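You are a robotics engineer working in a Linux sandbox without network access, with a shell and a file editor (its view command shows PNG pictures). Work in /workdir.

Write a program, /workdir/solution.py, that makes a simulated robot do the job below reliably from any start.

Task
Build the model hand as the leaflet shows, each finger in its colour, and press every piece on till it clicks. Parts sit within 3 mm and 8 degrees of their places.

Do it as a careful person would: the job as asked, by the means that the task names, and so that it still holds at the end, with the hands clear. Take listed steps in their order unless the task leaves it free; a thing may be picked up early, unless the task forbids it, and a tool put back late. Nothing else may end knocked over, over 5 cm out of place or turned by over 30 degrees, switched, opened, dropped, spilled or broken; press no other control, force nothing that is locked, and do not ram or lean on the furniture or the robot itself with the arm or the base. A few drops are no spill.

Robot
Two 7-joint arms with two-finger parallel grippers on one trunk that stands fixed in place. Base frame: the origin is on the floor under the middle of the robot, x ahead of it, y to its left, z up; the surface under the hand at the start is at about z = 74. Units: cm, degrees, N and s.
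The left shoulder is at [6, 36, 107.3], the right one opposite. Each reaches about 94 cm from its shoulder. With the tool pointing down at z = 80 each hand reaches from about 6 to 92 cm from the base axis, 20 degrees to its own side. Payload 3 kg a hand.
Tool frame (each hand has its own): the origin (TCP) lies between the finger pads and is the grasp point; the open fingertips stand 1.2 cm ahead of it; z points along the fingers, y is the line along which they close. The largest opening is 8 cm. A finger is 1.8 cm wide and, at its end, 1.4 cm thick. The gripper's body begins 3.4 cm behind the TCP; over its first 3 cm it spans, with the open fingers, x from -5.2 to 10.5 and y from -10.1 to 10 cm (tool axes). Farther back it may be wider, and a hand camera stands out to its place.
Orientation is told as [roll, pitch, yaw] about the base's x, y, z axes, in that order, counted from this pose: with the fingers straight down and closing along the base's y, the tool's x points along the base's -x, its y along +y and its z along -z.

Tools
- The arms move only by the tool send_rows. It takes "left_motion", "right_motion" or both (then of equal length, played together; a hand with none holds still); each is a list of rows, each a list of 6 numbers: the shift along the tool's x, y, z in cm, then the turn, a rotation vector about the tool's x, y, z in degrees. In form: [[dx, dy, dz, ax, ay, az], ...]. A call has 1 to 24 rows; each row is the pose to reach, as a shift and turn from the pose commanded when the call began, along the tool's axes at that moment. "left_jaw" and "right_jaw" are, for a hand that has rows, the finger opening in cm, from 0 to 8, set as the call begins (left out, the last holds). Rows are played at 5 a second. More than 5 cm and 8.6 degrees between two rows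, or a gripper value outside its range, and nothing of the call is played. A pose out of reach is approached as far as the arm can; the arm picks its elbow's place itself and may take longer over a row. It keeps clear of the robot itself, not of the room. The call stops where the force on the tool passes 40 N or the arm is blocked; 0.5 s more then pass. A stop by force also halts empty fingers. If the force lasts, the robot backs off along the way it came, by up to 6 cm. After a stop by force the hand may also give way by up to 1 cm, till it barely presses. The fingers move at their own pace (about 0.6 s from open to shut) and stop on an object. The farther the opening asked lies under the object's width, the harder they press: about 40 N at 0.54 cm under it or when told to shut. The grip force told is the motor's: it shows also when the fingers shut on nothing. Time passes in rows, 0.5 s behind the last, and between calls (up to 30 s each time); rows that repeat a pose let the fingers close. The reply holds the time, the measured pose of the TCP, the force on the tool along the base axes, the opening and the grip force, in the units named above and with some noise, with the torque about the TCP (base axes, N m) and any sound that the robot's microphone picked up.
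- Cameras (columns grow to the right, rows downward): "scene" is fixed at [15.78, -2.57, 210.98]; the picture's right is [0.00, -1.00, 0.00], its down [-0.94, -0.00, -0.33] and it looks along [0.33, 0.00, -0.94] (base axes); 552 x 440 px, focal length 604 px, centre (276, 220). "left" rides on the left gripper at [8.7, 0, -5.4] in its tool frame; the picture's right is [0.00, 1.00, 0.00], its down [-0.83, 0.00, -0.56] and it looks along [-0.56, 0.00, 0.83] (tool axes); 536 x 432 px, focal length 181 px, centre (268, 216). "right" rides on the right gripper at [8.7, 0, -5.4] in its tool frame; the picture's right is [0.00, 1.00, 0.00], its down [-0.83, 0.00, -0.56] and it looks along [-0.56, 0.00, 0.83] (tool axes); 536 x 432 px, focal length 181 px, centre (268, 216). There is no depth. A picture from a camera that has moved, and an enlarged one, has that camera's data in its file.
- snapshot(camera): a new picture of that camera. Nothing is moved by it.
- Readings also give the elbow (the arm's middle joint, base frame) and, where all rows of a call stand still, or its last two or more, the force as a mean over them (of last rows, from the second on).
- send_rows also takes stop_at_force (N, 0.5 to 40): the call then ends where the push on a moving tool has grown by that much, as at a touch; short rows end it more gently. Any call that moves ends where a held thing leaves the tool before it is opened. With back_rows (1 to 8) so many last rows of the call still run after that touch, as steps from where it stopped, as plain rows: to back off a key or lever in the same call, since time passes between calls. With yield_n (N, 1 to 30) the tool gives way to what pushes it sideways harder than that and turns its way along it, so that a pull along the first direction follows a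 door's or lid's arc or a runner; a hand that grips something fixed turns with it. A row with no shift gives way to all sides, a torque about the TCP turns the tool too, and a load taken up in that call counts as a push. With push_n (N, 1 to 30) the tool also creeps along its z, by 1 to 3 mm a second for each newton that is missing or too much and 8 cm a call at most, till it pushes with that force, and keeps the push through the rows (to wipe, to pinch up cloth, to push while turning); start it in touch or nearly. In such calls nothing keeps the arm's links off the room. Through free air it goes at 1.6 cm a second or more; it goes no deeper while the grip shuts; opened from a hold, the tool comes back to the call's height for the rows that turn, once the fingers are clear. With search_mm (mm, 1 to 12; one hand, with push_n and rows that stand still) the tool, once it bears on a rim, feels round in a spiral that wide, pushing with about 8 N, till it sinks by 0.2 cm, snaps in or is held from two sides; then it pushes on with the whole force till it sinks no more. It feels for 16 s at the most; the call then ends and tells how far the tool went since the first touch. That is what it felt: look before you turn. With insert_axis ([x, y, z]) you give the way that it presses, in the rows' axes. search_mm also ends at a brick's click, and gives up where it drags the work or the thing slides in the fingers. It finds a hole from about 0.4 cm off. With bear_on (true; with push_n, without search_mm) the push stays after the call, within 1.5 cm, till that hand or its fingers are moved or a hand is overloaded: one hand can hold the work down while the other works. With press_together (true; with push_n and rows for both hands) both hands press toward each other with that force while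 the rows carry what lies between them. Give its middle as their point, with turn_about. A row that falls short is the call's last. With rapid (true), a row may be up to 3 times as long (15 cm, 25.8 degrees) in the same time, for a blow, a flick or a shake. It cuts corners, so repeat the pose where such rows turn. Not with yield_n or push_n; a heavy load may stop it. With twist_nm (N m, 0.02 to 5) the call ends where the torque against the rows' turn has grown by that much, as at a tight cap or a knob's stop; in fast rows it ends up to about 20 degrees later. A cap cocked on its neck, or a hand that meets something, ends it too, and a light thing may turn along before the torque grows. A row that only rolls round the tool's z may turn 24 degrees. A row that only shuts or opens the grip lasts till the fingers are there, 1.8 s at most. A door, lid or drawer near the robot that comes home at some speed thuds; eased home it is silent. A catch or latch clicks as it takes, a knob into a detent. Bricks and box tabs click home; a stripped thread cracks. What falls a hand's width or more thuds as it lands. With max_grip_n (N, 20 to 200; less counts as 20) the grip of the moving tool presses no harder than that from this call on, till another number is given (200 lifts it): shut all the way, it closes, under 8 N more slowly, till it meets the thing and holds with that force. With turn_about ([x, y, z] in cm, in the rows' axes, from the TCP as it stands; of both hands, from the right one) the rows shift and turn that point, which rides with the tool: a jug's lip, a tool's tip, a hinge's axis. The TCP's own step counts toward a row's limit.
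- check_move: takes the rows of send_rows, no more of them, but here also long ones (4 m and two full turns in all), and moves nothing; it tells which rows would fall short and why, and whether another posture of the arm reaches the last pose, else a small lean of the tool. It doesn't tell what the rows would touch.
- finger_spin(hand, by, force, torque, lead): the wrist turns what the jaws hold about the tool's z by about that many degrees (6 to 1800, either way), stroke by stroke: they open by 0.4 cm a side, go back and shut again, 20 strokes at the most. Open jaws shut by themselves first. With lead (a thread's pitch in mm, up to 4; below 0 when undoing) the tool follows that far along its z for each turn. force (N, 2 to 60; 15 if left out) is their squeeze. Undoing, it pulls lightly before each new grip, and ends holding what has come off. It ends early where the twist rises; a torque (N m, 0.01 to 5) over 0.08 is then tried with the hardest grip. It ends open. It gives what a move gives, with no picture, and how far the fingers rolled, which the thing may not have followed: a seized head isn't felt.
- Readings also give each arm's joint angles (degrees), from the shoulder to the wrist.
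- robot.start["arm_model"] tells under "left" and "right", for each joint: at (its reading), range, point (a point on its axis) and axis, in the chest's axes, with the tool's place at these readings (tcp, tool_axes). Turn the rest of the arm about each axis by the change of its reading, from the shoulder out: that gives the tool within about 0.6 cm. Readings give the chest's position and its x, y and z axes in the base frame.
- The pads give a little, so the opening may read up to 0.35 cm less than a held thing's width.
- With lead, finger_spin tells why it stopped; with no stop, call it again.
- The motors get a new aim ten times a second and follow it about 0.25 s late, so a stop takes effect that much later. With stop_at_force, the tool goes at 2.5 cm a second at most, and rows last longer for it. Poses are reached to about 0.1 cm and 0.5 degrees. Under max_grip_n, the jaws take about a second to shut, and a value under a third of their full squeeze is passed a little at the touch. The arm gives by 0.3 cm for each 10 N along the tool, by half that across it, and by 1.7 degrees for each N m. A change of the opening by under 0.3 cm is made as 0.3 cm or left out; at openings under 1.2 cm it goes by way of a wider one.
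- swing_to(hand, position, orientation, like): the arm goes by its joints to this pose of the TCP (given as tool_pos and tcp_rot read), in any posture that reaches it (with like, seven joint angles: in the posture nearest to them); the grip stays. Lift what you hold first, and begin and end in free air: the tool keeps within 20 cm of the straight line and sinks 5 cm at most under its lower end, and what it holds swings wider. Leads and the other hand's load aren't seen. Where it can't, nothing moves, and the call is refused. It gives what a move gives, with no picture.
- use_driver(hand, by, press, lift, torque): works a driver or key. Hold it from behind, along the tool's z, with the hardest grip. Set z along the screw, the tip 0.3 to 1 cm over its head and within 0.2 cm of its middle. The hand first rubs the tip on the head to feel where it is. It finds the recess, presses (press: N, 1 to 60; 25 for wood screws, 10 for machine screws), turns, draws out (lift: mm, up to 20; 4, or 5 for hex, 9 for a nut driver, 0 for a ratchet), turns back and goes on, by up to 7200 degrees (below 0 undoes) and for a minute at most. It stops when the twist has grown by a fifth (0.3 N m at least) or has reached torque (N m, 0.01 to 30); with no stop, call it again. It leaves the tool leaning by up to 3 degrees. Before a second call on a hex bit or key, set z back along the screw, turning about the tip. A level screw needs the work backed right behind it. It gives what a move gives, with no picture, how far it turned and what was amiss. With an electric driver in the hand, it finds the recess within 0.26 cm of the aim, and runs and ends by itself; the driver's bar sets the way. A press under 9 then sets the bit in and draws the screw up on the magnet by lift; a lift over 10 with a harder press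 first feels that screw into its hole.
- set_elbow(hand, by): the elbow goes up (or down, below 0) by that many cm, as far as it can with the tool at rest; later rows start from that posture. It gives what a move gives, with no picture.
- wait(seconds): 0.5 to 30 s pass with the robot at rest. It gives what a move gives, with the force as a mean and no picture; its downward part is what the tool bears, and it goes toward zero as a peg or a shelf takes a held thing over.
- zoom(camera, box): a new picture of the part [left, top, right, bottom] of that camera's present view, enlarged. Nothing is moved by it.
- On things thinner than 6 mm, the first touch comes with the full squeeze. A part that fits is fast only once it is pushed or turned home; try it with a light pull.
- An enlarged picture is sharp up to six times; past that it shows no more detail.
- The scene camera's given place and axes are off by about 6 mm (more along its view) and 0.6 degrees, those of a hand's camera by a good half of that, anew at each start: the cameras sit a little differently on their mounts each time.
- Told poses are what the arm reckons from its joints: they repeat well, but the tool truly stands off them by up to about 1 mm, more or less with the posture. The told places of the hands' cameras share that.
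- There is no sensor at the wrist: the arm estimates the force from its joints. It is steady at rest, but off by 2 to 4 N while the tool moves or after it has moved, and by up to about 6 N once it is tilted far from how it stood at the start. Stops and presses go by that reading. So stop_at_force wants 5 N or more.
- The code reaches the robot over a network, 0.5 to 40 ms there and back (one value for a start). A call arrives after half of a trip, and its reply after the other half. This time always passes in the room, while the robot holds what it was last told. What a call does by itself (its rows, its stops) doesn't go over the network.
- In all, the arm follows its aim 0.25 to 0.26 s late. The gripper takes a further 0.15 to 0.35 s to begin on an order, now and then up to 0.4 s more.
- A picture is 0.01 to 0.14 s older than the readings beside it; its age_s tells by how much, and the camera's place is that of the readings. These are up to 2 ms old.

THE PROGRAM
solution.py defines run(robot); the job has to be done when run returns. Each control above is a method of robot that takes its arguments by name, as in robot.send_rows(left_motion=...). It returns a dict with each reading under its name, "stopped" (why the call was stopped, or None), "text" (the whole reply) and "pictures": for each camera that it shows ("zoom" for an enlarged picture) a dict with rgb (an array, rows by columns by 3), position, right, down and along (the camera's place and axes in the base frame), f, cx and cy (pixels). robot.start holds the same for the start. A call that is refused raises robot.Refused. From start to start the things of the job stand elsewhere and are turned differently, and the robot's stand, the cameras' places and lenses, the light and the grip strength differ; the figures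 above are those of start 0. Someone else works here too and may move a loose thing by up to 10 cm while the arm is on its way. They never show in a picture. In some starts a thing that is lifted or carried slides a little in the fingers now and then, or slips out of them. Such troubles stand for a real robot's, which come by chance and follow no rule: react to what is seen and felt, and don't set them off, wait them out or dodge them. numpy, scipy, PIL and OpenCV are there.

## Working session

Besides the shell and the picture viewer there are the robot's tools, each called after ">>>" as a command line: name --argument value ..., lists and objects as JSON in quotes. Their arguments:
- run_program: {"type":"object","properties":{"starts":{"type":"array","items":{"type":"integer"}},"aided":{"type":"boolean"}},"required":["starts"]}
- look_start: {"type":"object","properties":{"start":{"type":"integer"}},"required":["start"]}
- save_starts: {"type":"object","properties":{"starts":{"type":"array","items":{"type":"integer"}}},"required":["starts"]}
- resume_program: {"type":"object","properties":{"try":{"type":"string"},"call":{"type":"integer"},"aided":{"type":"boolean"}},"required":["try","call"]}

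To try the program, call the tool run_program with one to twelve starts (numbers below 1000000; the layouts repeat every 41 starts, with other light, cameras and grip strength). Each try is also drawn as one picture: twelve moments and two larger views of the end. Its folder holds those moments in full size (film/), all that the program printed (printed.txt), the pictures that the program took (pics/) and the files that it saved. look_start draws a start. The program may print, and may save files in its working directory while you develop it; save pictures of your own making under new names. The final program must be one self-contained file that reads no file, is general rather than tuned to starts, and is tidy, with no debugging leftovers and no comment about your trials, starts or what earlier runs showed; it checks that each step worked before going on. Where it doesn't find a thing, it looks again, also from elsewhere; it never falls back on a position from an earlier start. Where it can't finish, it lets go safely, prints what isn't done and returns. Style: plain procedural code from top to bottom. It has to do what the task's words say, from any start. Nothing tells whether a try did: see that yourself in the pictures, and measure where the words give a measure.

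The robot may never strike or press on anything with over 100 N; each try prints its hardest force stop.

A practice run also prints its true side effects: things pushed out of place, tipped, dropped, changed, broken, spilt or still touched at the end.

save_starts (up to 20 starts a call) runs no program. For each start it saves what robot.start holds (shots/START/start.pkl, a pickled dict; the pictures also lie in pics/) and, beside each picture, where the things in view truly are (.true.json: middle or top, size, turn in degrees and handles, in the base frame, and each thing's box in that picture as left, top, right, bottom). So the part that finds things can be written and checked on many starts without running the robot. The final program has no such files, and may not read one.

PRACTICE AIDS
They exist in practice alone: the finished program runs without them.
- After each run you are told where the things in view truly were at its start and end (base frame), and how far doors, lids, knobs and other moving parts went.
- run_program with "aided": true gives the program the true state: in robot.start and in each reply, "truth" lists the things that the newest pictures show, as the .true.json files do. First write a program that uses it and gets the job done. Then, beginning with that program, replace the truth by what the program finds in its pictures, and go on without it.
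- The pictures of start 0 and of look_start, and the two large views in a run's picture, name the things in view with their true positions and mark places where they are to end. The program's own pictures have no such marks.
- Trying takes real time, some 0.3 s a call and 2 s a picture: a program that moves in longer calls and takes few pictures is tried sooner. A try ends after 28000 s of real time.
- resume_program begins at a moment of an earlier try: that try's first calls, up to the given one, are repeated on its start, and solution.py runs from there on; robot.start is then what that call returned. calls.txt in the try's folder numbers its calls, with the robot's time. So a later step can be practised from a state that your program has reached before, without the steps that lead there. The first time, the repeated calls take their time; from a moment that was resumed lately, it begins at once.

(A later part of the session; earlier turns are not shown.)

```bash
cd /workdir; cat dev/p5_move.py dev/p6_look.py
```

```text
# ---------------------------------------------------------------- moving

class Trouble(Exception):
    """A step didn't go as it should."""


def note(job, reply):
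    """Keeps the readings of a reply."""
    for hand in SIDE:
        arm = job[hand]
        attitude = Rotation.from_euler('xyz', reply[hand + '_tcp_rot'], degrees=True).as_rotvec(degrees=True)
        arm['tool'] = shift(*(arm['bias'] + reply[hand + '_tool_pos'])) @ turn(*attitude) @ DOWN
        arm['joints'], arm['gap'] = np.array(reply[hand + '_joint angles']), reply[hand + '_finger_gap']
    return reply


def rows_to(start, poses):
    """These poses as rows from the pose start; the turn keeps growing past half a circle."""
    rows = [np.zeros(6)]
    for step in np.linalg.inv(start) @ poses:
        near = turn_of(step)
        far = near - 360 * unit(near + 1e-9)
        rows.append(np.r_[step[:3, 3], min(near, far, key=lambda way: np.linalg.norm(way - rows[-1][3:]))])
    return np.array(rows[1:]).tolist()


def lean_and_yaw(T):
    """A tool's attitude as a yaw of the upright tool followed by a lean (a level rotation vector)."""
    lean = turn_of(turning((0, 0, -1), T[:3, 2]))
    return lean, heading((turn(*-lean) @ T)[:3, 1]) - 90


def between(a, b, about=0.0):
    """Row by row from a to b: straight, leaning evenly, and rolling the way round that is nearest to about."""
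    (lean_a, yaw_a), (lean_b, yaw_b) = lean_and_yaw(a), lean_and_yaw(b)
    roll = about + wrap(yaw_b - yaw_a - about)
    count = int(max(apart(a, b)[0] / 4, (np.linalg.norm(lean_b - lean_a) + abs(roll)) / 7.5)) + 1
    return [shift(*(a[:3, 3] + s * (b[:3, 3] - a[:3, 3]))) @ turn(*(lean_a + s * (lean_b - lean_a))) @ turn(z=yaw_a + s * roll) @ DOWN
            for s in np.arange(1, count + 1) / count]


def send(job, hand, poses, **options):
    """One call of rows through these poses; notices a load that has gone."""
    arm = job[hand]
    reply = note(job, job['robot'].send_rows(**{hand + '_motion': rows_to(arm['tool'], poses)}, **options))
    log('send', hand, len(poses), options, arm['tool'][:3, 3], 'off', np.array(apart(arm['tool'], poses[-1])), arm['gap'], np.array(arm['joints']).round().astype(int), extra(reply))  # dbg
    if arm['load'] and arm['gap'] < 0.5:
        arm['load'] = None
        raise Trouble('it slipped out of the fingers')
    return reply


def follow(job, hand, poses):
    """Takes the tool through these poses, which are a row apart."""
    for k in range(0, len(poses), 23):
        stretch = poses[k:k + 23]
        reply = send(job, hand, stretch + stretch[-1:])
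        distance, angle = apart(job[hand]['tool'], stretch[-1])
        if reply['stopped'] or distance > 1.5 or angle > 3:
            raise Trouble(f"the {hand} hand didn't get there: {reply['stopped'] or 'out of reach'}")


def move(job, hand, goal):
    follow(job, hand, between(job[hand]['tool'], goal))


def settle(job, hand, goal):
    """Takes out what a move has left between the tool and its goal."""
    for _ in range(2):
        distance, angle = apart(job[hand]['tool'], goal)
        if distance > 0.07 or angle > 0.4:
            move(job, hand, goal)


def feel(job, hand, goal, force):
    """Moves slowly toward the goal till something pushes back; gives how far the tool stayed short."""
    send(job, hand, between(job[hand]['tool'], goal), stop_at_force=force)
    return apart(job[hand]['tool'], goal)[0]


def jaws(job, hand, opening):
    if abs(job[hand]['gap'] - opening) > 0.15:
        send(job, hand, [job[hand]['tool']], **{hand + '_jaw': float(np.clip(opening, 0, 8))})


def rooms_along(job, hand, postures):
    """The room that the arm, the fingers and their load have in each of these postures."""
    arm, other = job[hand], job[OTHER[hand]]
    other_limbs = limbs_at(other, other['joints'])
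    cloud = np.vstack([obstacles(job, hand), gripper_cloud(other['tool'], other['load'], other['grip']), *(other_limbs[:, None] + BALL)])
    parts = finger_shape(arm['gap']) + (placed(arm['grip'], SHAPES[arm['load']]) if arm['load'] else [])
    bodies, tools = solids(parts), [forward(arm, joints)[0] for joints in postures]
    return np.array([min(clearance(cloud, T, bodies), lowest(T, parts) - TABLE, body_room(job, T, cloud), limb_room(job, hand, joints, cloud),
                         cdist(limbs_at(arm, joints), other_limbs).min() - 12.5) for T, joints in zip(tools, postures)])


def route(job, hand, goal, above, slack):
    """Legs of rows to so far above the goal: up, across as low as there is room, and down.
    None if the arm can't go that way, or would arrive with more than this slack of strain over the least."""
    arm, end, cloud = job[hand], raised(goal, above), obstacles(job, hand)
    start, most = arm['tool'], posture(arm, goal)[0] + slack
    short = wrap(lean_and_yaw(goal)[1] - lean_and_yaw(start)[1])
    for roll in (short, short - np.copysign(360, short)):
        ways = [(0, None)]
        for height in np.arange(min(start[2, 3], end[2, 3]), 125, 2.5):
            a, b = (raised(T, max(0, height - T[2, 3])) for T in (start, end))
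            up, across, down = between(start, a), between(a, b, roll), between(b, end)
            postures = track(arm, arm['joints'], up + across + down + [goal])
            if (len(postures) > len(up + across + down) and strain_of(postures[-1]) < most
                    and all(limb_room(job, hand, joints, cloud) > -0.6 for joints in postures[len(up + across):])):
                room = rooms_along(job, hand, postures[len(up) - 1:len(up + across)]).min()
                ways.append((min(2, round(room, 1)), (up, across, down)))
            if ways[-1][0] == 2:
                break
        room, legs = max(ways, key=lambda way: way[0])
        log('route', hand, 'roll', round(roll), 'room', room, 'z', legs and round(legs[1][0][2, 3]), len(ways), postures and postures[-1].round().astype(int) if room < 2 else 'ok')  # dbg
        if legs:
            legs = [leg for leg, origin in zip(legs, [start, legs[0][-1], legs[1][-1]]) if len(leg) > 1 or max(apart(origin, leg[0])) > 0.01]
            path = [T for leg in legs for T in leg] + [goal]
            marks = path[::-(len(path) // 24 + 1)][::-1]
            text = job['robot'].check_move(**{hand + '_motion': rows_to(start, marks)})['text']
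            if 'every row is in reach' in text:
                return legs
            log('check_move', text)  # dbg
    return None


def way_home(job, hand, T, joints, home):
    """From the tool pose T in this posture to a home posture, by rows as far as is good and then by the joints:
    (room, the poses from T on, the postures at which the joints take over and end)."""
    arm, home = job[hand], np.r_[home, np.clip(joints[6], *EASY[6])]
    best = -np.inf, None, None
    for rise in (6, 14, 22, 18, 10, 26):
        up = between(T, raised(T, rise))
        poses = [T] + up + between(up[-1], forward(arm, home)[0])
        postures = [joints] + track(arm, joints, poses[1:])
        rooms = rooms_along(job, hand, postures)
        rooms[:len(up)] += np.maximum(0, 2 - rooms[0])
        for k in range(len(postures) - 1, -1, -2):
            room = min(1.5, rooms[:k + 1].min())
            if room > best[0]:
                room = min(room, rooms_along(job, hand, np.linspace(postures[k], home, 12)[1:]).min())
                best = max(best, (room, poses[:k + 1], [postures[k], home]), key=lambda way: way[0])
        if best[0] == 1.5:
            break
    return best


def swing(job, hand, goal, above):
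    """Goes by way of a home posture into the posture that suits the goal. Gives the leg of rows that remains, or None if there is no room."""
    arm, descent = job[hand], between(goal, raised(goal, above))
    joints = posture(arm, goal)[1]
    arrival = [] if joints is None else track(arm, joints, descent)
    best = -0.3, None, None
    for home in HOMES:
        if len(arrival) == len(descent) and best[0] < 1.5:
            leaving, coming = way_home(job, hand, arm['tool'], arm['joints'], home), way_home(job, hand, descent[-1], arrival[-1], home)
            best = max(best, (min(leaving[0], coming[0]), leaving, coming), key=lambda way: way[0])
    _, leaving, coming = best
    log('swing' if leaving else 'no swing', hand, best[0], leaving and (len(leaving[1]), len(coming[1]), [q.round().astype(int) for q in leaving[2] + coming[2][::-1]]))  # dbg
    if leaving is None:
        return None
    follow(job, hand, leaving[1])
    for joints in leaving[2][1:] + coming[2][::-1]:
        T = forward(arm, joints)[0]
        attitude = Rotation.from_matrix((T @ DOWN)[:3, :3]).as_euler('xyz', degrees=True)
        note(job, job['robot'].swing_to(hand=hand, position=T[:3, 3].tolist(), orientation=attitude.tolist(), like=joints.tolist()))
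        log('swung', joints.round().astype(int), arm['joints'].round().astype(int), np.array(apart(T, arm['tool'])))  # dbg
    return [coming[1][::-1]]


def travel(job, hand, goal, above=0.0):
    """Takes the tool clear of everything to so far above the goal; where rows won't do, the arm changes its posture on the way."""
    for slack in (80 if job[hand]['load'] else 50, np.inf):
        legs = route(job, hand, goal, above, slack)
        if legs is None:
            legs = swing(job, hand, goal, above)
        if legs is not None:
            for leg in legs:
                follow(job, hand, leg)
            return
    raise Trouble(f'no way there for the {hand} hand')


def draw_in(job, hand):
    """Brings a hand that is far out toward its shoulder, as low over the table as there is room."""
    arm = job[hand]
    span = (arm['shoulder'] - arm['tool'][:3, 3]) * (1, 1, 0)
    beyond = np.linalg.norm(span) - 64
    for height in (0, 3, 6) if beyond > 4 else ():
        start = raised(arm['tool'], height)
        up, across = between(arm['tool'], start), between(start, shift(*(beyond * unit(span))) @ start)
        postures = track(arm, arm['joints'], up + across)[len(up):]
        count = np.argmin([strain_of(joints) - 4 * k for k, joints in enumerate(postures)] or [0]) + 1
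        if postures and rooms_along(job, hand, postures[:count]).min() > 0.8:
            follow(job, hand, up + across[:count])
            return


def rest(job, hand):
    """Takes a hand out of the way."""
    if apart(job[hand]['tool'], rest_pose(hand))[0] > 2:
        travel(job, hand, rest_pose(hand))


# ---------------------------------------------------------------- looking

# For one survey after another, the camera's stations: x, distance from the middle, and slant toward the robot.
STATIONS = [((57, 21, 9), (77, 22, 0)), ((58, 30, 20), (72, 29, 0)), ((56, 12, 15), (80, 16, 0))]


def enlarged(job, hand, column, row, half):
    """A picture of the part of this hand's view that lies half a width round a pixel."""
    rows, columns = job[hand]['first']['rgb'].shape[:2]
    half = np.clip(half, 45, columns / 2) * np.array([1, rows / columns])
    centre = np.clip((column, row), half, (columns, rows) - half)
    box = np.rint(np.r_[centre - half, centre + half]).astype(int).tolist()
    return job['robot'].zoom(camera=hand, box=box)['pictures']['zoom']


def look(job, hand, point, half, hiding=()):
    """A view of what lies within half (cm) of a point."""
    arm, lens = job[hand], job[hand]['first']
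    x, y, z = apply(np.linalg.inv(arm['tool'] @ arm['camera']['mount']), point)
    picture = enlarged(job, hand, *(lens['f'] * np.array([x, y, half]) / z + (lens['cx'], lens['cy'], 0)))
    return make_view(picture, arm['gap'], arm['camera'], hiding)


def calibrate(arm, pictures):
    """Finds from plain pictures, the first of them mostly of the table, the camera's mount and the table's colour in it."""
    views = [make_view(picture, 8, {'mount': MOUNT, 'table': np.zeros(2, np.float32)}) for picture in pictures + [arm['first']]]
    mounts = [np.linalg.inv(MOUNT) @ mount for mount in map(true_mount, views) if mount is not None] or [np.eye(4)]
    offset = np.median([np.r_[mount[:3, 3], turn_of(mount)] for mount in mounts], 0)
    log('mount', np.array([np.r_[mount[:3, 3], turn_of(mount)] for mount in mounts]).tolist())  # dbg
    arm['camera'] = {'mount': MOUNT @ shift(*offset[:3]) @ turn(*offset[3:]),
                     'table': np.median(views[0]['chroma'][140:250, 130:400].reshape(-1, 2), 0)}


def note_stand(job, stand):
    """Notes where the stand is, with all that is on it."""
    job['site'] = job['things']['stand'] = stand
    job['things'].update({name: places(stand)[name] for name in job['built']})


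def tall_parts(job):
    """The stump and what is on it."""
    things = job['things']
    return placed(things['stand'], STUMP) + [part for name in job['built'] for part in placed(things[name], SHAPES[name])]


def model_looks(job):
    """The parts of the model so far, in the stand's frame, by their colour."""
    shapes = {'wood': STAND_BASE, 'grey': list(STUMP[:1] if 'palm' in job['built'] else STUMP)}
    for name, T in places(np.eye(4)).items():
        if name in job['built']:
            shapes.setdefault('grey' if name == 'palm' else name[0], []).extend(placed(T, SHAPES[name]))
    return shapes


def floor_map(job, without=None):
    """The heights on which a part can lie; very high where none can."""
    under = {name: T for name, T in job['things'].items() if name not in [*PIECES, *job['built'], without]}
    return np.where(open_table(job['edges'], under['leaflet']), height_map(under), TABLE + 30)


def survey(job):
    """Looks over the whole table with both cameras, each time from other stations, and notes where everything is."""
    stations = STATIONS[job['surveys'] % len(STATIONS)]
    job['surveys'] += 1
    wide, views = {}, []
    for hand, side in SIDE.items():
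        arm, plain, tiles = job[hand], [], []
        rest(job, OTHER[hand])
        for x, y, slant in stations:
            travel(job, hand, camera_at((x, side * y, 112), 180, slant))
            jaws(job, hand, 8)
            plain.append(job['robot'].snapshot(camera=hand)['pictures'][hand])
            tiles += [enlarged(job, hand, arm['first']['cx'] + side * inward, arm['first']['cy'] - 24, 107) for inward in (55, -41)]
        if 'camera' not in arm:
            calibrate(arm, plain)
        wide[hand] = [make_view(picture, 8, arm['camera']) for picture in plain]
        views += wide[hand] + [make_view(picture, 8, arm['camera']) for picture in tiles]
    keep('survey', views)  # dbg
    if job['surveys'] == 1:
        job['edges'] = {'near': 40 - min(19, table_edge(wide['right'][0], (40, -22, TABLE), (-1, 0, 0))),
                        'left': 44 + table_edge(wide['left'][0], (52, 44, TABLE), (0, 1, 0)),
                        'right': -44 - table_edge(wide['right'][0], (52, -44, TABLE), (0, -1, 0))}
    find_all(job, views, [wide[hand][1] for hand in SIDE])
    log('surveyed', job['edges'], show(job))  # dbg
    surveyed(job)  # dbg


def find_all(job, views, far_views):
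    """Notes the poses of the leaflet, the wooden things and the loose parts, as far as these views show them."""
    before, things = job['things'], {'leaflet': find_leaflet(far_views)}
    table = open_table(job['edges'], things['leaflet'])
    hide(views, placed(things['leaflet'], SHAPES['leaflet']))
    things.update(find_wooden(views, table))
    if 'stand' not in things:
        raise Trouble("the stand doesn't show")
    if not job['built']:
        things['stand'] = right_way_round(things['stand'], views)
    elif things['stand'][:3, 0] @ before['stand'][:3, 0] < 0:
        things['stand'] = things['stand'] @ turn(z=180)
    job['things'] = things
    note_stand(job, things['stand'])
    if 'palm' not in things:
        palm = find_palm(views, table & ~footprint(placed(things['stand'], STUMP), 0.5), floor_map(job))
        if palm is not None:
            things['palm'] = palm
    hide(views, tall_parts(job))
    things.update(find_pieces(views, [name for name in PIECES if name not in things], floor_map(job)))
    job['things'] = {**before, **things}


def overlook(job, hand, point):
    """A tool pose over a point from which the camera shows it."""
    span = (point - job[hand]['shoulder']) * (1, 1, 0)
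    return tool_pose(point - unit(span) * max(0, np.linalg.norm(span) - 76), heading(span) + 180, -34)


def viewpoint(job, hand, options, most):
    """The first of these tool poses in which the arm has room and no more than this strain, or else the one that comes nearest to that."""
    arm, best = job[hand], NEVER
    for pose in options:
        strain, joints = posture(arm, pose)
        if best[0] > 0 and joints is not None and strain - most < best[0]:
            room = rooms_along(job, hand, [joints] + track(arm, joints, [pose @ shift(y=y) for y in (-2, 2)])).min()
            if room > -0.5:
                best = min(best, (max(0, strain - most) + 100 * max(0, 1 - room), pose), key=lambda plan: plan[0])
    if best[1] is None:
        raise Trouble('there is no place to look from')
    return best[1]


def close_views(job, hand, T, point, half):
    """Two enlarged views of a point, from different places over the tool pose T."""
    arm, views = job[hand], []
    rest(job, OTHER[hand])
    back = np.r_[unit((arm['shoulder'] - T[:3, 3])[:2]), 0]
    for height, aside in ((half + 3, 4), (half, -1)):
        options = [shift(*(pull * back)) @ raised(base, height + more) @ shift(y=aside * way) for base in (T, overlook(job, hand, point))
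                   for more in (0, 4, 10, 18) for pull in (0, 3) for way in (1, -1)]
        travel(job, hand, viewpoint(job, hand, options, min(posture(arm, T)[0], 100) + 40))
        jaws(job, hand, 8)
        views.append(look(job, hand, point, half))
    return views


def inspect(job, name, hand, T):
    """Measures a part and its neighbours from close by, over the tool pose T."""
    things = job['things']
    old = things[name]
    point = middle(name, old)
    views = close_views(job, hand, T, point, 6 if name in PIECES else 11)
    keep('inspect', views, name, dict(things))  # dbg
    for other in ('long board', 'short board', 'rack'):
        if other in things and np.linalg.norm(apply(things[other], CLOUDS[other]) - point, axis=1).min() < 5:
            quality, seen = fit(things[other], looks(other), views, [0.3, 0.3, 0.01, 0.01, 0.01, 1], (0.6, 0.4, 0.2, 0.2))
            log('neighbour', other, quality, apart(things[other], seen))  # dbg
            things[other] = seen
    if name in PIECES:
        kin = [other for other in PIECES if other[0] == name[0] and other not in job['built']]
        hide(views, tall_parts(job))
        found = find_pieces(views, kin, floor_map(job), point)
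        if name not in found and any(seen[2, 2] > 0.9 for seen in found.values()):
            # From above, a standing middle joint looks like a tip.
            found = find_pieces(views, [name], floor_map(job), point) or found
        quality = float(bool(found))
        if found and name not in found and min(found) in things:
            things[name] = things[min(found)]
        elif name not in found:
            del things[name]
        things.update(found)
    elif name == 'palm':
        upright = shift(*apply(old, (0, 0, 8))[:2], TABLE + 0.3) @ turn(z=heading(old[:3, 0]))
        ways = np.eye(4), turn(z=180), shift(-3.4) @ turn(z=180)
        guesses = [T @ way for T in (old, upright) for way in ways] if old[2, 2] > 0.7 else [old]
        quality, seen = max((fit(T, looks(name), views, [1, 1, 0.5, 6, 6, 6], (1.0, 0.7, 0.5, 0.3, 0.2, 0.1, 0.1)) for T in guesses), key=lambda found: found[0])
        things[name] = grounded(name, seen, floor_map(job, name), views)
    else:
        quality, seen = fit(old, model_looks(job), views, ON_TABLE, (1.0, 0.7, 0.5, 0.3, 0.2, 0.1, 0.1))
        things[name] = right_way_round(seen, views)
    log('inspected', name, quality, name in things and np.array(apart(old, things[name])), show(job, name))  # dbg
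    if quality < 0.35 and name == 'palm':
        del things[name]
    if quality < 0.35 or name not in things:
        raise Trouble('it is not where it was seen')


def finger_leans(job):
    """How far each finger's tip stands off its place, by the line from knuckle to tip in views from either side."""
    things, ways, offsets = job['things'], [], []
    point = apply(things['palm'], (0, 0, 12.6))
    for hand, side in SIDE.items():
        rest(job, OTHER[hand])
        options = [camera_at(point + apply(turn(z=side * bearing), (distance, 0, 3)), side * bearing + 180 + off, 62)
                   for distance in (24, 20) for bearing in (55, 48, 62) for off in (0, -8, 8)]
        travel(job, hand, viewpoint(job, hand, options, 40))
        jaws(job, hand, 8)
        view = look(job, hand, point, 9)
        keep('model', [view], job['site'], hand)  # dbg
        across = unit(np.cross(point - view['eye'], (0, 0, 1)))
        seen = {}
        for name in itertools.product(FINGERS, ('knuckle', 'tip')):
            quality, T = fit(things[name], looks(name), [view], np.r_[2 * abs(across[:2]) + 0.01, 1, 0.01, 0.01, 0.01])
            log('lean', name, quality)  # dbg
            if quality < 0.25:
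                raise Trouble(f"the {label(name)} doesn't show in its place")
            seen[name] = across @ (T - things[name])[:3, 3]
        ways.append(across[:2])
        offsets.append([4 / 3 * (seen[colour, 'tip'] - seen[colour, 'knuckle']) for colour in FINGERS])
    return dict(zip(FINGERS, np.linalg.solve(ways, offsets).T))


def measure_grip(job, hand, view, spread):
    """Corrects the pose of the held part in the fingers from a view of it."""
    arm = job[hand]
    shapes = looks(arm['load'])
    colour_scores(view, *shapes)
    local = dict(view, eye=apply(np.linalg.inv(arm['tool']), view['eye']), axes=view['axes'] @ arm['tool'][:3, :3])
    found = [fit(arm['grip'], shapes, [local], spread)]
    if found[0][0] < 0.6:
        shapes = {'any': SHAPES['palm']} if arm['load'] == 'palm' else shapes
        found += [fit(shift(x, 0, z) @ turn(y=angle) @ arm['grip'], shapes, [local], 2 * np.array(spread), (1.0, 0.8, 0.5, 0.3, 0.2, 0.1, 0.1))
                  for x, z in ((0, 0), (0.6, 0), (-0.6, 0), (0, 0.6), (0, -0.6)) for angle in (0, -20, 20)]
    quality, grip = max([found[0]] + [(quality - 0.1, grip) for quality, grip in found[1:]], key=lambda f: f[0])
    keep('grip', [local], arm['load'], arm['grip'], grip)  # dbg
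    log('grip', arm['load'], quality, len(found), (grip - arm['grip'])[:3, 3], turn_of(grip @ np.linalg.inv(arm['grip'])), show({'things': {arm['load']: arm['tool'] @ grip}}))  # dbg
    if quality < 0.3:
        raise Trouble("it doesn't show in the fingers as it should")
    arm['grip'] = grip
```

```bash
cd /workdir; cat dev/p7_job.py; cat tmp/sum.sh tmp/lg.sh tmp/ed.py
```

```text
# ---------------------------------------------------------------- handling parts

def pick(job, name, plan):
    """Grips a part as planned and lifts it a little."""
    hand, T = plan['hand'], plan['tool']
    arm = job[hand]
    rest(job, OTHER[hand])
    jaws(job, hand, plan['opening'])
    above = 2.5 if name in PIECES else 4.5
    travel(job, hand, T, above)
    settle(job, hand, raised(T, above))
    short = feel(job, hand, T, 12)
    if short < 0.35:
        jaws(job, hand, 0)
    log('picked', name, short, arm['gap'], plan['width'])  # dbg
    if short >= 0.35 or not 1.2 < arm['gap'] < plan['width'] + 0.4:
        jaws(job, hand, plan['opening'])
        move(job, hand, raised(arm['tool'], 5))
        raise Trouble('the fingers met something on the way down' if short >= 0.35 else 'the fingers shut without it')
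    grip = np.linalg.inv(T) @ job['things'].pop(name)
    if name in PIECES:
        centre, squared = middle(name, grip), grip[:3, 2] * ((1, 0, 1) if abs(grip[1, 2]) < 0.7 else (0, 1, 0))
        grip = shift(centre[0], 0, centre[2]) @ turning(grip[:3, 2], squared) @ shift(*-centre) @ grip
    elif name == 'palm' and abs(grip[1, 1]) > 0.7:
        grip = turning(grip[:3, 1], (0, np.sign(grip[1, 1]), 0)) @ grip
        grip[1, 3] = 0
    miss = (np.linalg.inv(arm['tool']) @ T)[:3, 3]
    arm['load'], arm['grip'] = name, shift(miss[0], 0, miss[2]) @ grip
    move(job, hand, raised(arm['tool'], 3))
    draw_in(job, hand)


def drag_palm(job, hand):
    """Slides the lying palm to a better place, with the shut fingertips pressed on its face."""
    arm, path = job[hand], plan_drag(job, hand)
    log('drag', path and (path[0][:3, 3], path[-1][:3, 3], describe(path[0]), len(path)))  # dbg
    if path is None:
        raise Trouble('it is out of reach')
    jaws(job, hand, 0)
    travel(job, hand, path[0], 2)
    feel(job, hand, raised(path[0], -0.6), 7)
    start = arm['tool']
    slide = [shift(*(T - path[0])[:3, 3]) @ start for T in path[:23]]
    send(job, hand, slide + slide[-1:], push_n=10, insert_axis=(-start[2, :3]).tolist())
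    job['things']['palm'] = shift(*(arm['tool'] - start)[:2, 3]) @ job['things']['palm']
    move(job, hand, raised(arm['tool'], 4))


def fetch(job, name):
    """Looks at a part from close by and picks it up; gives the hand that holds it."""
    looked = None
    for _ in range(8):
        point = middle(name, job['things'][name])
        cost, plan = plan_grip(job, name, SIDE)
        if cost > 500:
            cost, plan = plan_grip(job, name, SIDE, 1400)
        log('plan', name, cost, plan and (plan['hand'], describe(plan['tool']), plan['opening']))  # dbg
        job['trying'] = [plan] if plan else []
        hand = plan['hand'] if plan else 'left' if point[1] > 0 else 'right'
        if not (looked and np.linalg.norm(looked[1] - point) < 3 and (looked[0] == hand or plan is None)):
            looked = hand, point
            inspect(job, name, hand, plan['tool'] if plan else overlook(job, hand, point))
        elif name == 'palm' and cost > 500 and job['things'][name][2, 2] < 0.7:
            drag_palm(job, hand)
            looked = None
        elif plan is None:
            raise Trouble('there is no way to grip it')
        else:
            pick(job, name, plan)
            job['trying'] = []
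            return hand
    raise Trouble('it is not where it was seen')


def let_go(job, hand, pose):
    """Opens the fingers, leaving the load at this pose, and lifts them clear."""
    arm = job[hand]
    job['things'][arm['load']], arm['load'] = pose, None
    jaws(job, hand, arm['gap'] + 1.3)
    move(job, hand, raised(arm['tool'], 5))


def put_down(job, hand, T):
    """Sets the load on the table with the tool at the pose T, or higher if the load has slid down."""
    arm = job[hand]
    travel(job, hand, T, 2.5)
    settle(job, hand, raised(T, 2.5))
    for force in (8, 14):
        feel(job, hand, raised(T, -0.05 if arm['load'] in PIECES else -0.5), force)
        short = arm['tool'][2, 3] - T[2, 3]
        if short < 0.4:
            break
    if short > 2:
        move(job, hand, raised(T, 5))
        raise Trouble('something is in the way where it should be put down')
    let_go(job, hand, raised(arm['tool'], -short) @ arm['grip'])


def set_aside(job, hand):
    """Lays what this hand holds on a free spot."""
    if job[hand]['load']:
        rest(job, OTHER[hand])
        cost, T = plan_aside(job, hand)
        log('aside', job[hand]['load'], cost, T is not None and (T[:3, 3], describe(T)))  # dbg
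        if T is None:
            raise Trouble('there is no free spot to lay it on')
        put_down(job, hand, T)


def hand_over(job, giver):
    """Passes the palm from the hand that holds its thumb to the other, which takes it by its faces; gives the hand that has it then."""
    taker, arm = OTHER[giver], job[giver]
    plans = plan_handover(job, giver)
    log('handover', len(plans), plans and (plans[0][0][:3, 3], lean_and_yaw(plans[0][0]), lean_and_yaw(plans[0][1])))  # dbg
    if not plans:
        return giver
    give, take = plans[0]
    travel(job, giver, give)
    settle(job, giver, give)
    jaws(job, taker, 6)
    travel(job, taker, take @ shift(z=-7))
    settle(job, taker, take @ shift(z=-7))
    if feel(job, taker, take, 12) < 0.6:
        jaws(job, taker, 0)
    log('taken', job[taker]['gap'])  # dbg
    if not 2.0 < job[taker]['gap'] < 2.8:
        jaws(job, taker, 6)
        move(job, taker, take @ shift(z=-8))
        raise Trouble("the other hand didn't get hold of it")
    job[taker].update(load='palm', grip=np.linalg.inv(take) @ give @ arm['grip'])
    arm['load'] = None
    jaws(job, giver, 3.6)
    move(job, giver, arm['tool'] @ shift(z=-8))
    rest(job, giver)
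    return taker


def sight_peg(job, name, view, across, radius):
    """Corrects the stand's place along a level direction across this view, by the model's outline round the place of a part.
    Gives the view set level with the model, or None if the model doesn't show there."""
    seat = places(np.eye(4))[name][:3, 3]
    parts = [(np.linalg.norm(part - seat, axis=1).min(), part) for parts in model_looks(job).values() for part in parts]
    spread = np.r_[0.5 * abs(across[:2]) + 0.01, 0.3, 0.01, 0.01, 0.01]
    around, close = ({'any': [part for distance, part in parts if distance < limit]} for limit in (radius, 1.3))
    quality, rough = max((fit(shift(*(off * across)) @ job['site'], around, [view], spread) for off in (0, -0.6, 0.6)), key=lambda found: found[0])
    seen = fit(rough, close, [view], spread / 4, (0.15, 0.1, 0.1))[1]
    error = (seen - job['site'])[:3, 3]
    keep('stand', [view], job['site'], seen, around)  # dbg
    log('sight', quality, error, (seen - rough)[:3, 3], show(with_things(job, {'stand': seen}), 'stand'))  # dbg
    if quality < 0.22 or np.linalg.norm(error) > 1.2:
        return None
    note_stand(job, shift(*(across * (across @ error))) @ job['site'])
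    return dict(view, eye=view['eye'] + (job['site'] - seen)[:3, 3])


def line_up(job, hand, T):
    """Holds the part over its place and measures it against the model: across the fingers with
    this hand's camera, along them with the other's. Gives the tool pose that seats it, or None."""
    arm, other = job[hand], OTHER[hand]
    name = arm['load']
    height, half = (2.2, 7) if name in PIECES else (4.0, 13)
    point = apply(places(job['site'])[name], (0, 0, 2.3))
    travel(job, hand, T, height + 3)
    sight_peg(job, name, look(job, hand, point - (0, 0, 3), half, placed(arm['tool'] @ arm['grip'], SHAPES[name])), T[:3, 1], half)
    station = plan_watch(job, other, name, T)[1]
    eye = apply(station, MOUNT[:3, 3])
    jaws(job, other, 8)
    travel(job, other, station)
    for _ in range(3):
        move(job, hand, raised(T, height))
        near_finger = min(placed(arm['tool'], finger_shape(arm['gap'] - 0.2, 0.1)), key=lambda part: np.linalg.norm(part.mean(0) - eye))
        view = sight_peg(job, name, look(job, other, point, half, [near_finger]), unit(np.cross(point - eye, (0, 0, 1))), 0.75 * half)
        if view is None:
            raise Trouble('the stand has moved')
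        before = arm['grip']
        measure_grip(job, hand, view, [0.4, 0.02, 0.4, 0.3, 5, 0.3])
        T = plan_seat(job, hand, name, arm['grip'], T)[1]
        if T is None or (apart(before, arm['grip'])[0] < 0.6 and apart(before, arm['grip'])[1] < 6):
            break
        travel(job, hand, T, height + 3)
    return T


def push_home(job, hand, T):
    """Lowers the held part over its peg, a little to one side after another while it bears on the peg's top, and pushes. True if it clicks."""
    arm = job[hand]
    clear = 1.25 if arm['load'] in PIECES else 1.75
    for along, across in ((0, 0), (0, 1), (0, -1), (1, 0), (-1, 0), (0, 2), (0, -2), (1, 1.3), (-1, -1.3), (1, -1.3), (-1, 1.3)):
        seat = shift(*(0.17 * (along * np.cross(T[:3, 1], (0, 0, 1)) + across * T[:3, 1]))) @ T
        lifted = raised(arm['tool'], max(0, T[2, 3] + clear - arm['tool'][2, 3]))
        follow(job, hand, between(arm['tool'], lifted) + between(lifted, raised(seat, clear)) + [raised(seat, clear)])
        heard = send(job, hand, [raised(seat, height) for height in np.arange(clear - 0.2, -0.7, -0.2)], stop_at_force=12)['text']
        log('lowered', along, across, (arm['tool'] - T)[:3, 3])  # dbg
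        height = arm['tool'][2, 3] - T[2, 3]
        if 'snap' in heard or height < 0.65:
            break
    for force in (22, 30) if 'snap' in heard or -0.35 < height < 0.65 else ():
        heard += send(job, hand, [arm['tool']] * 8, push_n=force, insert_axis=(-T[2, :3]).tolist())['text']
        if 'snap' in heard:
            break
    log('pressed', arm['load'], describe(T), (arm['tool'] - T)[:3, 3], 'snap' in heard)  # dbg
    return 'snap' in heard


def bring_over(job, hand, T):
    """Takes a tool that bears down on a piece level to over the pose T: pressing bends the arm sideways, and the joints have play."""
    for _ in range(2):
        miss = (T - job[hand]['tool'])[:2, 3]
        if np.linalg.norm(miss) > 0.06:
            send(job, hand, [shift(*miss) @ job[hand]['tool']] * 2)


def press_on(job, hand, most):
    """Presses the held part into its place till it clicks; False if with this grip it takes more than the most effort."""
    arm = job[hand]
    name, T = arm['load'], None
    for _ in range(2):
        cost, T = plan_seat(job, hand, name, arm['grip'], T)
        log('seat', name, cost, T is not None and describe(T))  # dbg
        T = line_up(job, hand, T) if cost < most else None
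        if T is None:
            return False
        if push_home(job, hand, T):
            job['built'].append(name)
            if name in PIECES:
                bring_over(job, hand, T)
            let_go(job, hand, places(job['site'])[name])
            return True
        move(job, hand, raised(arm['tool'], 3))
    raise Trouble("it doesn't click home")


# ---------------------------------------------------------------- the job

def clear_site(job):
    """Lays aside the pieces that the finished model would cover or keep the hands from."""
    for name in PIECES:
        if name in job['things']:
            future = with_things(job, {'model': job['site']})
            covered = clearance(apply(job['things'][name], CLOUDS[name]), job['site'], solids(STAND_BASE)) < 1
            if (covered or plan_grip(future, name, SIDE)[0] > 400) and plan_grip(job, name, SIDE)[0] < (np.inf if covered else 400):
                set_aside(job, fetch(job, name))


def place_stand(job):
    """Turns the stand's thick peg toward the robot, on a site that both hands reach from all sides."""
    plan = plan_grip(job, 'stand', SIDE)[1]
    if plan is None:
        raise Trouble('there is no way to grip it')
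    cost, site = plan_site(job, plan['hand'], np.linalg.inv(plan['tool']) @ job['things']['stand'])
    log('site', cost, site is not None and site[:2, 3])  # dbg
    if site is None:
        raise Trouble('there is no free site for it')
    job['site'] = site
    clear_site(job)
    hand = fetch(job, 'stand')
    put_down(job, hand, site @ np.linalg.inv(job[hand]['grip']))
    note_stand(job, job['things']['stand'])
    clear_site(job)


def add_part(job, name):
    """Fetches a part and presses it on; if the first grip won't do for that, it is laid down and taken anew."""
    for most in (140, 250, 600, 600):
        hand = fetch(job, name)
        if name == 'palm' and abs(job[hand]['grip'][1, 1]) < 0.7:
            hand = hand_over(job, hand)
        if press_on(job, hand, most):
            return
        set_aside(job, hand)
    raise Trouble("no grip on it will do")


def nudge(job, name, start, end):
    """Takes a finger by its tip, at the level offset start from its place, and brings it to the offset end."""
    grips = [np.linalg.inv(tool_pose((0, 0, 1.5), 0, pitch)) for pitch in (0, -25)]
    (cost, T), hand = min(((plan_seat(job, hand, name, grip), hand) for hand in SIDE for grip in grips), key=lambda plan: plan[0][0])
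    log('nudge', name, start, end, hand, cost, T is not None and describe(T))  # dbg
    if cost == np.inf:
        raise Trouble(f'there is no way to grip the {label(name)}')
    rest(job, OTHER[hand])
    jaws(job, hand, 3)
    travel(job, hand, shift(*start) @ T, 5)
    if feel(job, hand, shift(*start) @ T, 8) < 0.35:
        jaws(job, hand, 0)
        goal = shift(*(end - start)) @ job[hand]['tool']
        send(job, hand, [goal] * 3, push_n=10, insert_axis=(-T[2, :3]).tolist())
        bring_over(job, hand, goal)
    jaws(job, hand, 3)
    move(job, hand, raised(T, 6))


def straighten(job):
    """Checks the finished model, and sets upright the fingers that lean in the play of their joints."""
    aims = {}
    for _ in range(4):
        leans = finger_leans(job)
        log('LEANS', list(leans.values()), 'true', true_leans(job))  # dbg
        leaning = [colour for colour in FINGERS if np.linalg.norm(leans[colour]) > 0.2]
        if not leaning:
            return
        for colour in leaning:
            start = aims.get(colour, leans[colour])
            aims[colour] = start - leans[colour]
            nudge(job, (colour, 'tip'), start, aims[colour])
    raise Trouble('a finger still leans')


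def do_step(job, name):
    """One step of the leaflet. After any trouble the hands are emptied and the table is looked over again."""
    for attempt in range(7):
        try:
            if attempt or name in SHAPES and name not in job['things']:
                for hand in SIDE:
                    set_aside(job, hand)
                survey(job)
            if name == 'last check':
                straighten(job)
            elif name not in job['things']:
                raise Trouble("it doesn't show on the table")
            elif name == 'stand':
                place_stand(job)
            elif name not in job['built']:
                add_part(job, name)
            return True
        except (Trouble, job['robot'].Refused) as trouble:
            print(f'{label(name)}: {trouble}')
            job['failed'] += job.pop('trying', [])
            log('TROUBLE', name, trouble)  # dbg
            stop_here(job)  # dbg
    return False


def run(robot):
    robot = recorder(robot)  # dbg
    job = {'robot': robot, 'things': {}, 'built': [], 'failed': [], 'surveys': 0, 'edges': {'left': 52}}
    for hand, side in SIDE.items():
        first = robot.start['pictures'][hand]
        job[hand] = {'side': side, 'shoulder': np.add(robot.start['chest position'], (6, 36 * side, 0)), 'first': first,
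                     'bias': tool_of(first)[:3, 3] - robot.start[hand + '_tool_pos'], 'load': None, 'grip': None}
        job[hand]['resting'] = limbs_at(job[hand], posture(job[hand], rest_pose(hand))[1])
    note(job, robot.start)
    job = resumed(job)  # dbg
    steps = ['stand', 'palm', *PIECES, 'last check']
    steps = steps_left(job, steps)  # dbg
    while steps and do_step(job, steps[0]):
        steps.pop(0)
        checkpoint(job, steps)  # dbg
    for action, hand in itertools.product((set_aside, rest), SIDE):
        try:
            action(job, hand)
        except (Trouble, robot.Refused) as trouble:
            print(f'{hand} hand: {trouble}')
    print('Not done: ' + ', '.join(map(label, steps)) if steps else 'The model hand is built.')
#!/bin/bash
# sum.sh run : what was out of the ordinary
f=/workdir/runs/$1/log.txt
bash /workdir/tmp/lg.sh $1 0 9999 ${2:-170} | awk '/TROUBLE|REFUSED|check_move|no swing| drag /{print;next} $4=="lowered"&&($5!=0||$6!=0){print;next} $4=="pressed"&&/False/{print;next} $4=="sight"&&$5<0.4{print;next} $4=="swing"&&$6<1{print;next} $4=="grip"{q=($5=="palm")?$6:$7; if(q<0.6)print; next} $4=="inspected"{q=($5=="palm"||$5=="stand")?$6:$7; if(q<0.6)print;next} $4=="picked"{if(c>330)print p; next} $4=="plan"{p=$0; c=($5=="palm"||$5=="stand")?$6:$7}'
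tail -1 $f | cut -c1-40
#!/bin/bash
# lg.sh run [from call] [to call] [width] : the log without plain sends and good routes
awk -v a=${2:-0} -v b=${3:-99999} '$1>=a && $1<=b' /workdir/runs/$1/log.txt | grep -v -E ' send [a-z]+ [0-9]+ \{[^p]*\} .*\(\)$' | grep -v 'room 2 z [0-9]* [0-9]* ok' | grep -v -E ' share |stop_at_force.* \(\)$' | sed -E 's/ +/ /g; s/\[ /[/g; s/ ?stopped in row ([0-9]+) \([a-z]+ hand\): the force on the tool changed.*/ touch\1/; s/; the commanded pose.*//' | cut -c1-${4:-250}
def rep(f,a,b):
    f='/workdir/dev/'+[x for x in __import__('os').listdir('/workdir/dev') if x.startswith(f)][0]
    s=open(f).read(); assert s.count(a)==1,(f,s.count(a),a); open(f,'w').write(s.replace(a,b))
def cut(f,a,b,new):
    """replace from the start of a up to the start of b"""
    f='/workdir/dev/'+[x for x in __import__('os').listdir('/workdir/dev') if x.startswith(f)][0]
    s=open(f).read(); i=s.index(a); j=s.index(b,i+1) if b else len(s); open(f,'w').write(s[:i]+new+s[j:])
```

```bash
cd /workdir; for r in 299 290 298 304; do echo "== $r"; bash tmp/sum.sh 042_start$r 220; cat runs/042_start$r/printed.txt | head; done
```

```text
== 299
57 t81 r145 drag ([92.24 -27.58 77.89] [77.24 -48.58 77.89] (166 -30) 22)
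71 t95 r165 drag ([92.26 -28.1 77.88] [74.26 -49.1 77.88] (-175 -45) 24)
119 t172 r264 lowered 0 1 [0. -0.22 1.29]
121 t176 r269 lowered 0 -1 [0. 0.04 0.03]
151 t218 r311 sight 0.33 [0. -0. -0.01] [0. 0. 0.] ((stand [47.99 0.03 77.79] 0 0 err [-0.01 -0.07 -0.01] 0.00 0))
159 t227 r322 lowered 0 1 [-0.05 -0.19 0.94]
161 t231 r326 lowered 0 -1 [0.05 0.17 0.25]
378 t520 r643 TROUBLE (blue knuckle) it slipped out of the fingers
495 t671 r874 sight 0.39 [0. 0.07 -0.09] [-0. 0.02 0.03] ((stand [47.92 -0.04 77.72] 0 0 err [0.02 -0.04 -0.08] 0.00 0))
564 t757 r991 TROUBLE (blue middle) it slipped out of the fingers
684 t906 r1219 sight 0.34 [0. 0.05 -0.1 ] [-0. -0.02 0.02] ((stand [47.82 -0. 77.7 ] 0 0 err [-0.08 -0. -0.1 ] 0.00 0))
718 t949 r1293 sight 0.39 [-0. -0.05 -0.05] [0. 0.01 0.01] ((stand [47.92 -0.04 77.75] 0 0 err [0.02 -0.04 -0.05] 0.00 0))
781 t1039 r1446 send right 8 {} [ 53.96 
blue knuckle: it slipped out of the fingers
blue middle: it slipped out of the fingers
The model hand is built.
== 290
62 t83 r148 TROUBLE palm the fingers met something on the way down
93 t114 r198 drag ([76.23 -17.95 78.37] [76.23 -14.95 78.37] (-166 -15) 4)
167 t222 r315 sight 0.27 [-0.05 -0.21 0.06] [-0. 0. -0.] ((stand [38.97 -0.11 77.86] 0 0 err [-0.03 -0.01 0.06] 0.00 0))
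284 t384 r479 sight 0.38 [0.1 0.03 -0.03] [-0.01 0.01 0.02] ((stand [39.07 0.06 77.77] 0 0 err [0.07 0.16 -0.03] 0.00 0))
486 t650 r831 sight 0.34 [0.01 0.17 -0.03] [0. -0. 0.02] ((stand [39.03 0.09 77.77] 0 0 err [0.13 0.19 -0.03] 0.00 0))
524 t706 r898 sight 0.39 [0.09 -0.25 -0.05] [-0. -0.04 -0. ] ((stand [39.07 -0.18 77.75] 0 0 err [0.17 -0.08 -0.05] 0.00 0))
658 t884 r1159 sight 0.38 [0.02 -0.13 -0.09] [-0. -0.01 0.01] ((stand [38.97 -0.14 77.71] 0 0 err [0.07 -0.04 -0.09] 0.00 0))
758 t1012 r1378 send right 8 {} [ 54.07 
palm: the fingers met something on the way down
The model hand is built.
== 298
59 t88 r152 drag ([88.42 -28.24 77.89] [70.42 -43.24 77.89] (-155 -45) 21)
133 t209 r276 sight 0.31 [-0.11 0.07 0.05] [0. 0.03 0. ] ((stand [38.97 -1.9 77.85] 0 0 err [-0.03 0.2 0.05] 0.00 0))
252 t356 r429 TROUBLE (yellow knuckle) it slipped out of the fingers
275 t370 r461 TROUBLE (yellow knuckle) it doesn't show on the table
459 t612 r799 sight 0.39 [0.1 0.08 -0.07] [-0. 0. 0.] ((stand [38.99 -1.89 77.73] 0 0 err [-0.01 0.21 -0.07] 0.00 0))
580 t768 r1031 lowered 0 1 [0.06 -0.24 0.87]
582 t772 r1039 lowered 0 -1 [-0.09 0.14 0.23]
660 t884 r1201 swing right 0.87 (10 7 ([-29 -12 33 130 7 60 -120] [5 -10 0 130 0 60 -115] [5 -10 0 130 0 60 -26] [62 15 -5 110 -25 86 -26]))
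678 t907 r1228 TROUBLE (blue tip) it slipped out of the fingers
754 t999 r1357 send right 8 {} [ 53.83 -
yellow knuckle: it slipped out of the fingers
yellow knuckle: it doesn't show on the table
blue tip: it slipped out of the fingers
The model hand is built.
== 304
114 t162 r218 sight 0.31 [0.02 0.02 0.06] [0. 0. 0.01] ((stand [47.93 -10.17 77.86] 0 0 err [-0.17 -0.07 0.06] 0.00 0))
147 t210 r261 TROUBLE (red tip) it slipped out of the fingers
504 t657 r802 sight 0.19 [0. 0.02 0.03] [-0. 0.02 0.05] ((stand [47.96 -10.07 77.83] 0 0 err [-0.04 0.13 0.03] 0.00 0))
665 t868 r1092 sight 0.37 [0.1 -0.12 -0.12] [-0.01 0.03 -0.01] ((stand [48.09 -10.23 77.68] 0 0 err [0.09 -0.03 -0.12] 0.00 0))
695 t902 r1144 TROUBLE (yellow tip) it slipped out of the fingers
739 t948 r1208 sight 0.39 [0. 0.22 -0.08] [-0. 0.01 0.02] ((stand [47.89 -10.13 77.72] 0 0 err [-0.11 0.07 -0.08] 0.00 0))
769 t983 r1285 TROUBLE (green tip) it slipped out of the fingers
793 t1000 r1320 TROUBLE (green tip) it doesn't show on the table
898 t1133 r1514 send right 7 {} [ 54.06 
red tip: it slipped out of the fingers
yellow tip: it slipped out of the fingers
green tip: it slipped out of the fingers
green tip: it doesn't show on the table
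The model hand is built.
```

```bash
cd /workdir; grep -n "40" runs/042_start299/calls.txt | grep -i -E "stop|force" | head -5; grep -n -i "passed\|40 N" runs/042_start299/log.txt | cut -c1-400 | head; cat dev/debug.py
```

```text
73:63 t89 r154 send right 23 {push_n:10 insert_axis:(-0.50 0.00 0.87)} [ 92.34 -28.59  77.92] off [24.98  0.55] 0.00 [   8   78   -4   46  -14   29 -147] (stops so far: 1, the hardest at 40 N stopped in row 4 (right hand): the force on the tool passed its limit at 40 N (the readings are from after the stop); the commanded pose is now the measured one)
74:64 t90 r156 send right 3 {} [ 92.41 -28.53  81.82] off [0.14 0.1 ] 0.00 [   8   71   -4   52  -14   30 -147] (stops so far: 1, the hardest at 40 N)
77:66 t92 r158 send right 6 {} [ 82.01 -33.04  89.31] off [0.12 0.4 ] 0.00 [  -8   41   10  100  -21    6 -168] (stops so far: 1, the hardest at 40 N)
78:67 t94 r159 send right 1 {right_jaw:8.00} [ 81.99 -33.05  89.32] off [0.02 0.4 ] 8.00 [  -9   41   10  100  -21    6 -168] (stops so far: 1, the hardest at 40 N)
80:70 t95 r162 send right 3 {} [ 81.64 -28.03  86.19] off [0.04 0.17] 8.00 [   0   44    4   99  -22    4 -161] (stops so far: 1, the hardest at 40 N)
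85:72 t98 r168 send right 1 {right_jaw:0.00} [ 81.63 -28.01  86.2 ] off [0.02 0.  ] 0.00 [   0   44    4   99  -22    4 -161] (stops so far: 1, the hardest at 40 N)
87:74 t99 r170 send right 4 {} [ 92.27 -28.14  82.23] off [0.16 0.26] 0.00 [   1   69    4   64  -19    2 -166] (stops so far: 1, the hardest at 40 N)
88:75 t100 r171 send right 2 {} [ 92.29 -28.02  79.99] off [0.13 0.24] 0.00 [   1   72    4   61  -19    2 -166] (stops so far: 1, the hardest at 40 N)
89:76 t102 r173 send right 1 {stop_at_force:7} [ 92.27 -28.12  77.9 ] off [0.62 0.24] 0.00 [   1   76    4   58  -19    1 -166] (stops so far: 1, the hardest at 40 N stopped in row 1 (right hand): the force on the tool changed by as much as was asked; the commanded pose now lies on the row's line, as far along as the tool got)
90:77 t107 r185 send right 24 {push_n:10 insert_axis:(-0.71 0.00 0.71)} [ 75.52 -48.98  77.86] off [0.29 0.74] 0.00 [ -24   54    5  105  -37  -25 -168] (stops so far: 1, the hardest at 40 N)
import os, pickle, time, traceback
np.set_printoptions(precision=2, suppress=True, linewidth=250)
DBG = {'calls': 0, 'time': 0.0, 'kept': 0, 'truth': {}, 'troubles': 0, 't0': time.time()}
exec(OPTIONS)

def fmt(a):
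    if isinstance(a, (float, np.floating)): return '%.2f' % a
    if isinstance(a, (list, tuple)): return '(' + ' '.join(map(fmt, a)) + ')'
    if isinstance(a, dict): return '{' + ' '.join(f'{k}:{fmt(v)}' for k, v in a.items()) + '}'
    return str(a).replace('\n', ' ')

def log(*a):
    with open('log.txt', 'a') as f: f.write('%d t%.0f r%.0f ' % (DBG['calls'], DBG['time'], time.time() - DBG['t0']) + ' '.join(map(fmt, a)) + '\n')

def extra(r): return [l for l in r['text'].split('\n') if not l.startswith(('left', 'right', 'time', 'chest'))]

def describe(T):
    yaw = heading(T[:3, 1]) - 90; f = apply(turn(z=yaw), (1, 0, 0))
    return int(round(wrap(yaw))), int(round(np.degrees(np.arctan2(T[:3, 2] @ f, -T[2, 2]))))

def tname(n):
    w = n.split(); return {'wrist': 'stand', 'printed': 'palm'}.get(w[0]) or (w[0], 'knuckle' if w[1] == 'knuckle' else 'tip' if w[2] == 'tip' else 'middle')

def show(job, only=None):
    out = []
    for n, T in job['things'].items():
        if only and n != only: continue
        c = apply(T, (0, 0, (PIECES[n][1] + (PEG if PIECES[n][2] else 0)) / 2) if n in PIECES else (-1.7, 0, 4.75) if n == 'palm' else (0, 0, 3.8))
        t = DBG['truth'].get(n)
        out.append((n if isinstance(n, str) else n[0][0] + n[1][0], c, round(heading(T[:3, 2]) + 90 if n in PIECES else heading(T[:3, 0])), round(np.degrees(np.arccos(min(1, T[2, 2]))))) + (('err', c - t['centre'], t['yaw'], t['tilt']) if t else ()))
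    return out

def keep(kind, views, *rest):
    DBG['kept'] += 1
    small = [{k: v[k] for k in ('tool', 'eye', 'axes', 'f', 'centre')} | {'rgb': cv2.imencode('.png', v['rgb'])[1], 'open': cv2.imencode('.png', v['open'].astype(np.uint8))[1],
             'table': (np.log(cv2.GaussianBlur(v['rgb'].astype(np.float32), (0, 0), 0.8)[9, 9] + 6) @ np.array([[1, 0], [-1, -1], [0, 1]]) - v['chroma'][9, 9]).astype(np.float32)} for v in views]
    pickle.dump((small, rest, dict(DBG['truth'])), open('k%03d_%s.pkl' % (DBG['calls'], kind), 'wb'))

class recorder:
    def __init__(self, robot):
        self.robot, self.start, self.Refused = robot, robot.start, robot.Refused
        if RESUME:
            import base64, zlib
            old = pickle.loads(zlib.decompress(base64.b64decode(RESUME)))[0]
            self.start = dict(robot.start, pictures={h: old[h]['first'] for h in SIDE})
    def __getattr__(self, name):
        def go(**kw):
            try: r = getattr(self.robot, name)(**kw)
            except self.Refused as e: DBG['calls'] += 1; log('REFUSED', name, e); raise
            DBG['calls'] += 1; DBG['time'] = r.get('time', DBG['time'])
            for t in r.get('truth', []):
                try: DBG['truth'][tname(t['name'])] = t
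                except Exception: pass
            return r
        return go

def checkpoint(job, steps):
    log('STEP', len(steps)); DBG['left'] = list(steps)
    pickle.dump(({k: v for k, v in job.items() if k != 'robot'}, list(steps), DBG['calls']), open('c%02d.pkl' % (17 - len(steps)), 'wb'))
    if 17 - len(steps) >= LAST: steps.clear()

def resumed(job):
    if not RESUME: return job
    import base64, zlib
    old, DBG['steps'], DBG['calls'] = pickle.loads(zlib.decompress(base64.b64decode(RESUME)))
    DBG['steps'] = [n for n in DBG['steps'] if n != 'last check'] + ['last check']
    old['robot'] = job['robot']; note(old, job['robot'].start); return old

def steps_left(job, steps):
    DBG['left'] = list(DBG.get('steps', steps)); return DBG.get('steps', steps)

def stop_here(job):
    DBG['troubles'] += 1; log(' < '.join(f'{f.name}:{f.lineno}' for f in traceback.extract_tb(__import__('sys').exc_info()[2])[::-1]))
    pickle.dump(({k: v for k, v in job.items() if k != 'robot'}, list(DBG.get('left', ['stand', 'palm', *PIECES])), DBG['calls']), open('t%03d.pkl' % DBG['calls'], 'wb'))
    if DBG['troubles'] >= PATIENCE: raise SystemExit('stopped at trouble')

def surveyed(job):
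    if job['surveys'] == 1:
        pickle.dump(({k: v for k, v in job.items() if k != 'robot'}, ['stand', 'palm', *PIECES], DBG['calls'], dict(DBG['truth'])), open('first.pkl', 'wb'))
        if LAST == 0: raise SystemExit('surveyed')

def true_leans(job):
    tr = DBG['truth']
    if 'stand' not in tr: return None
    P = places(shift(*tr['stand']['centre'][:2], TABLE) @ turn(z=tr['stand']['yaw']))
    return [np.array(tr[n]['centre']) - apply(P[n], (0, 0, PIECES[n][1] / 2)) for n in [(c, 'tip') for c in FINGERS] if n in tr], tr['stand']['centre'], tr['stand']['yaw']
```

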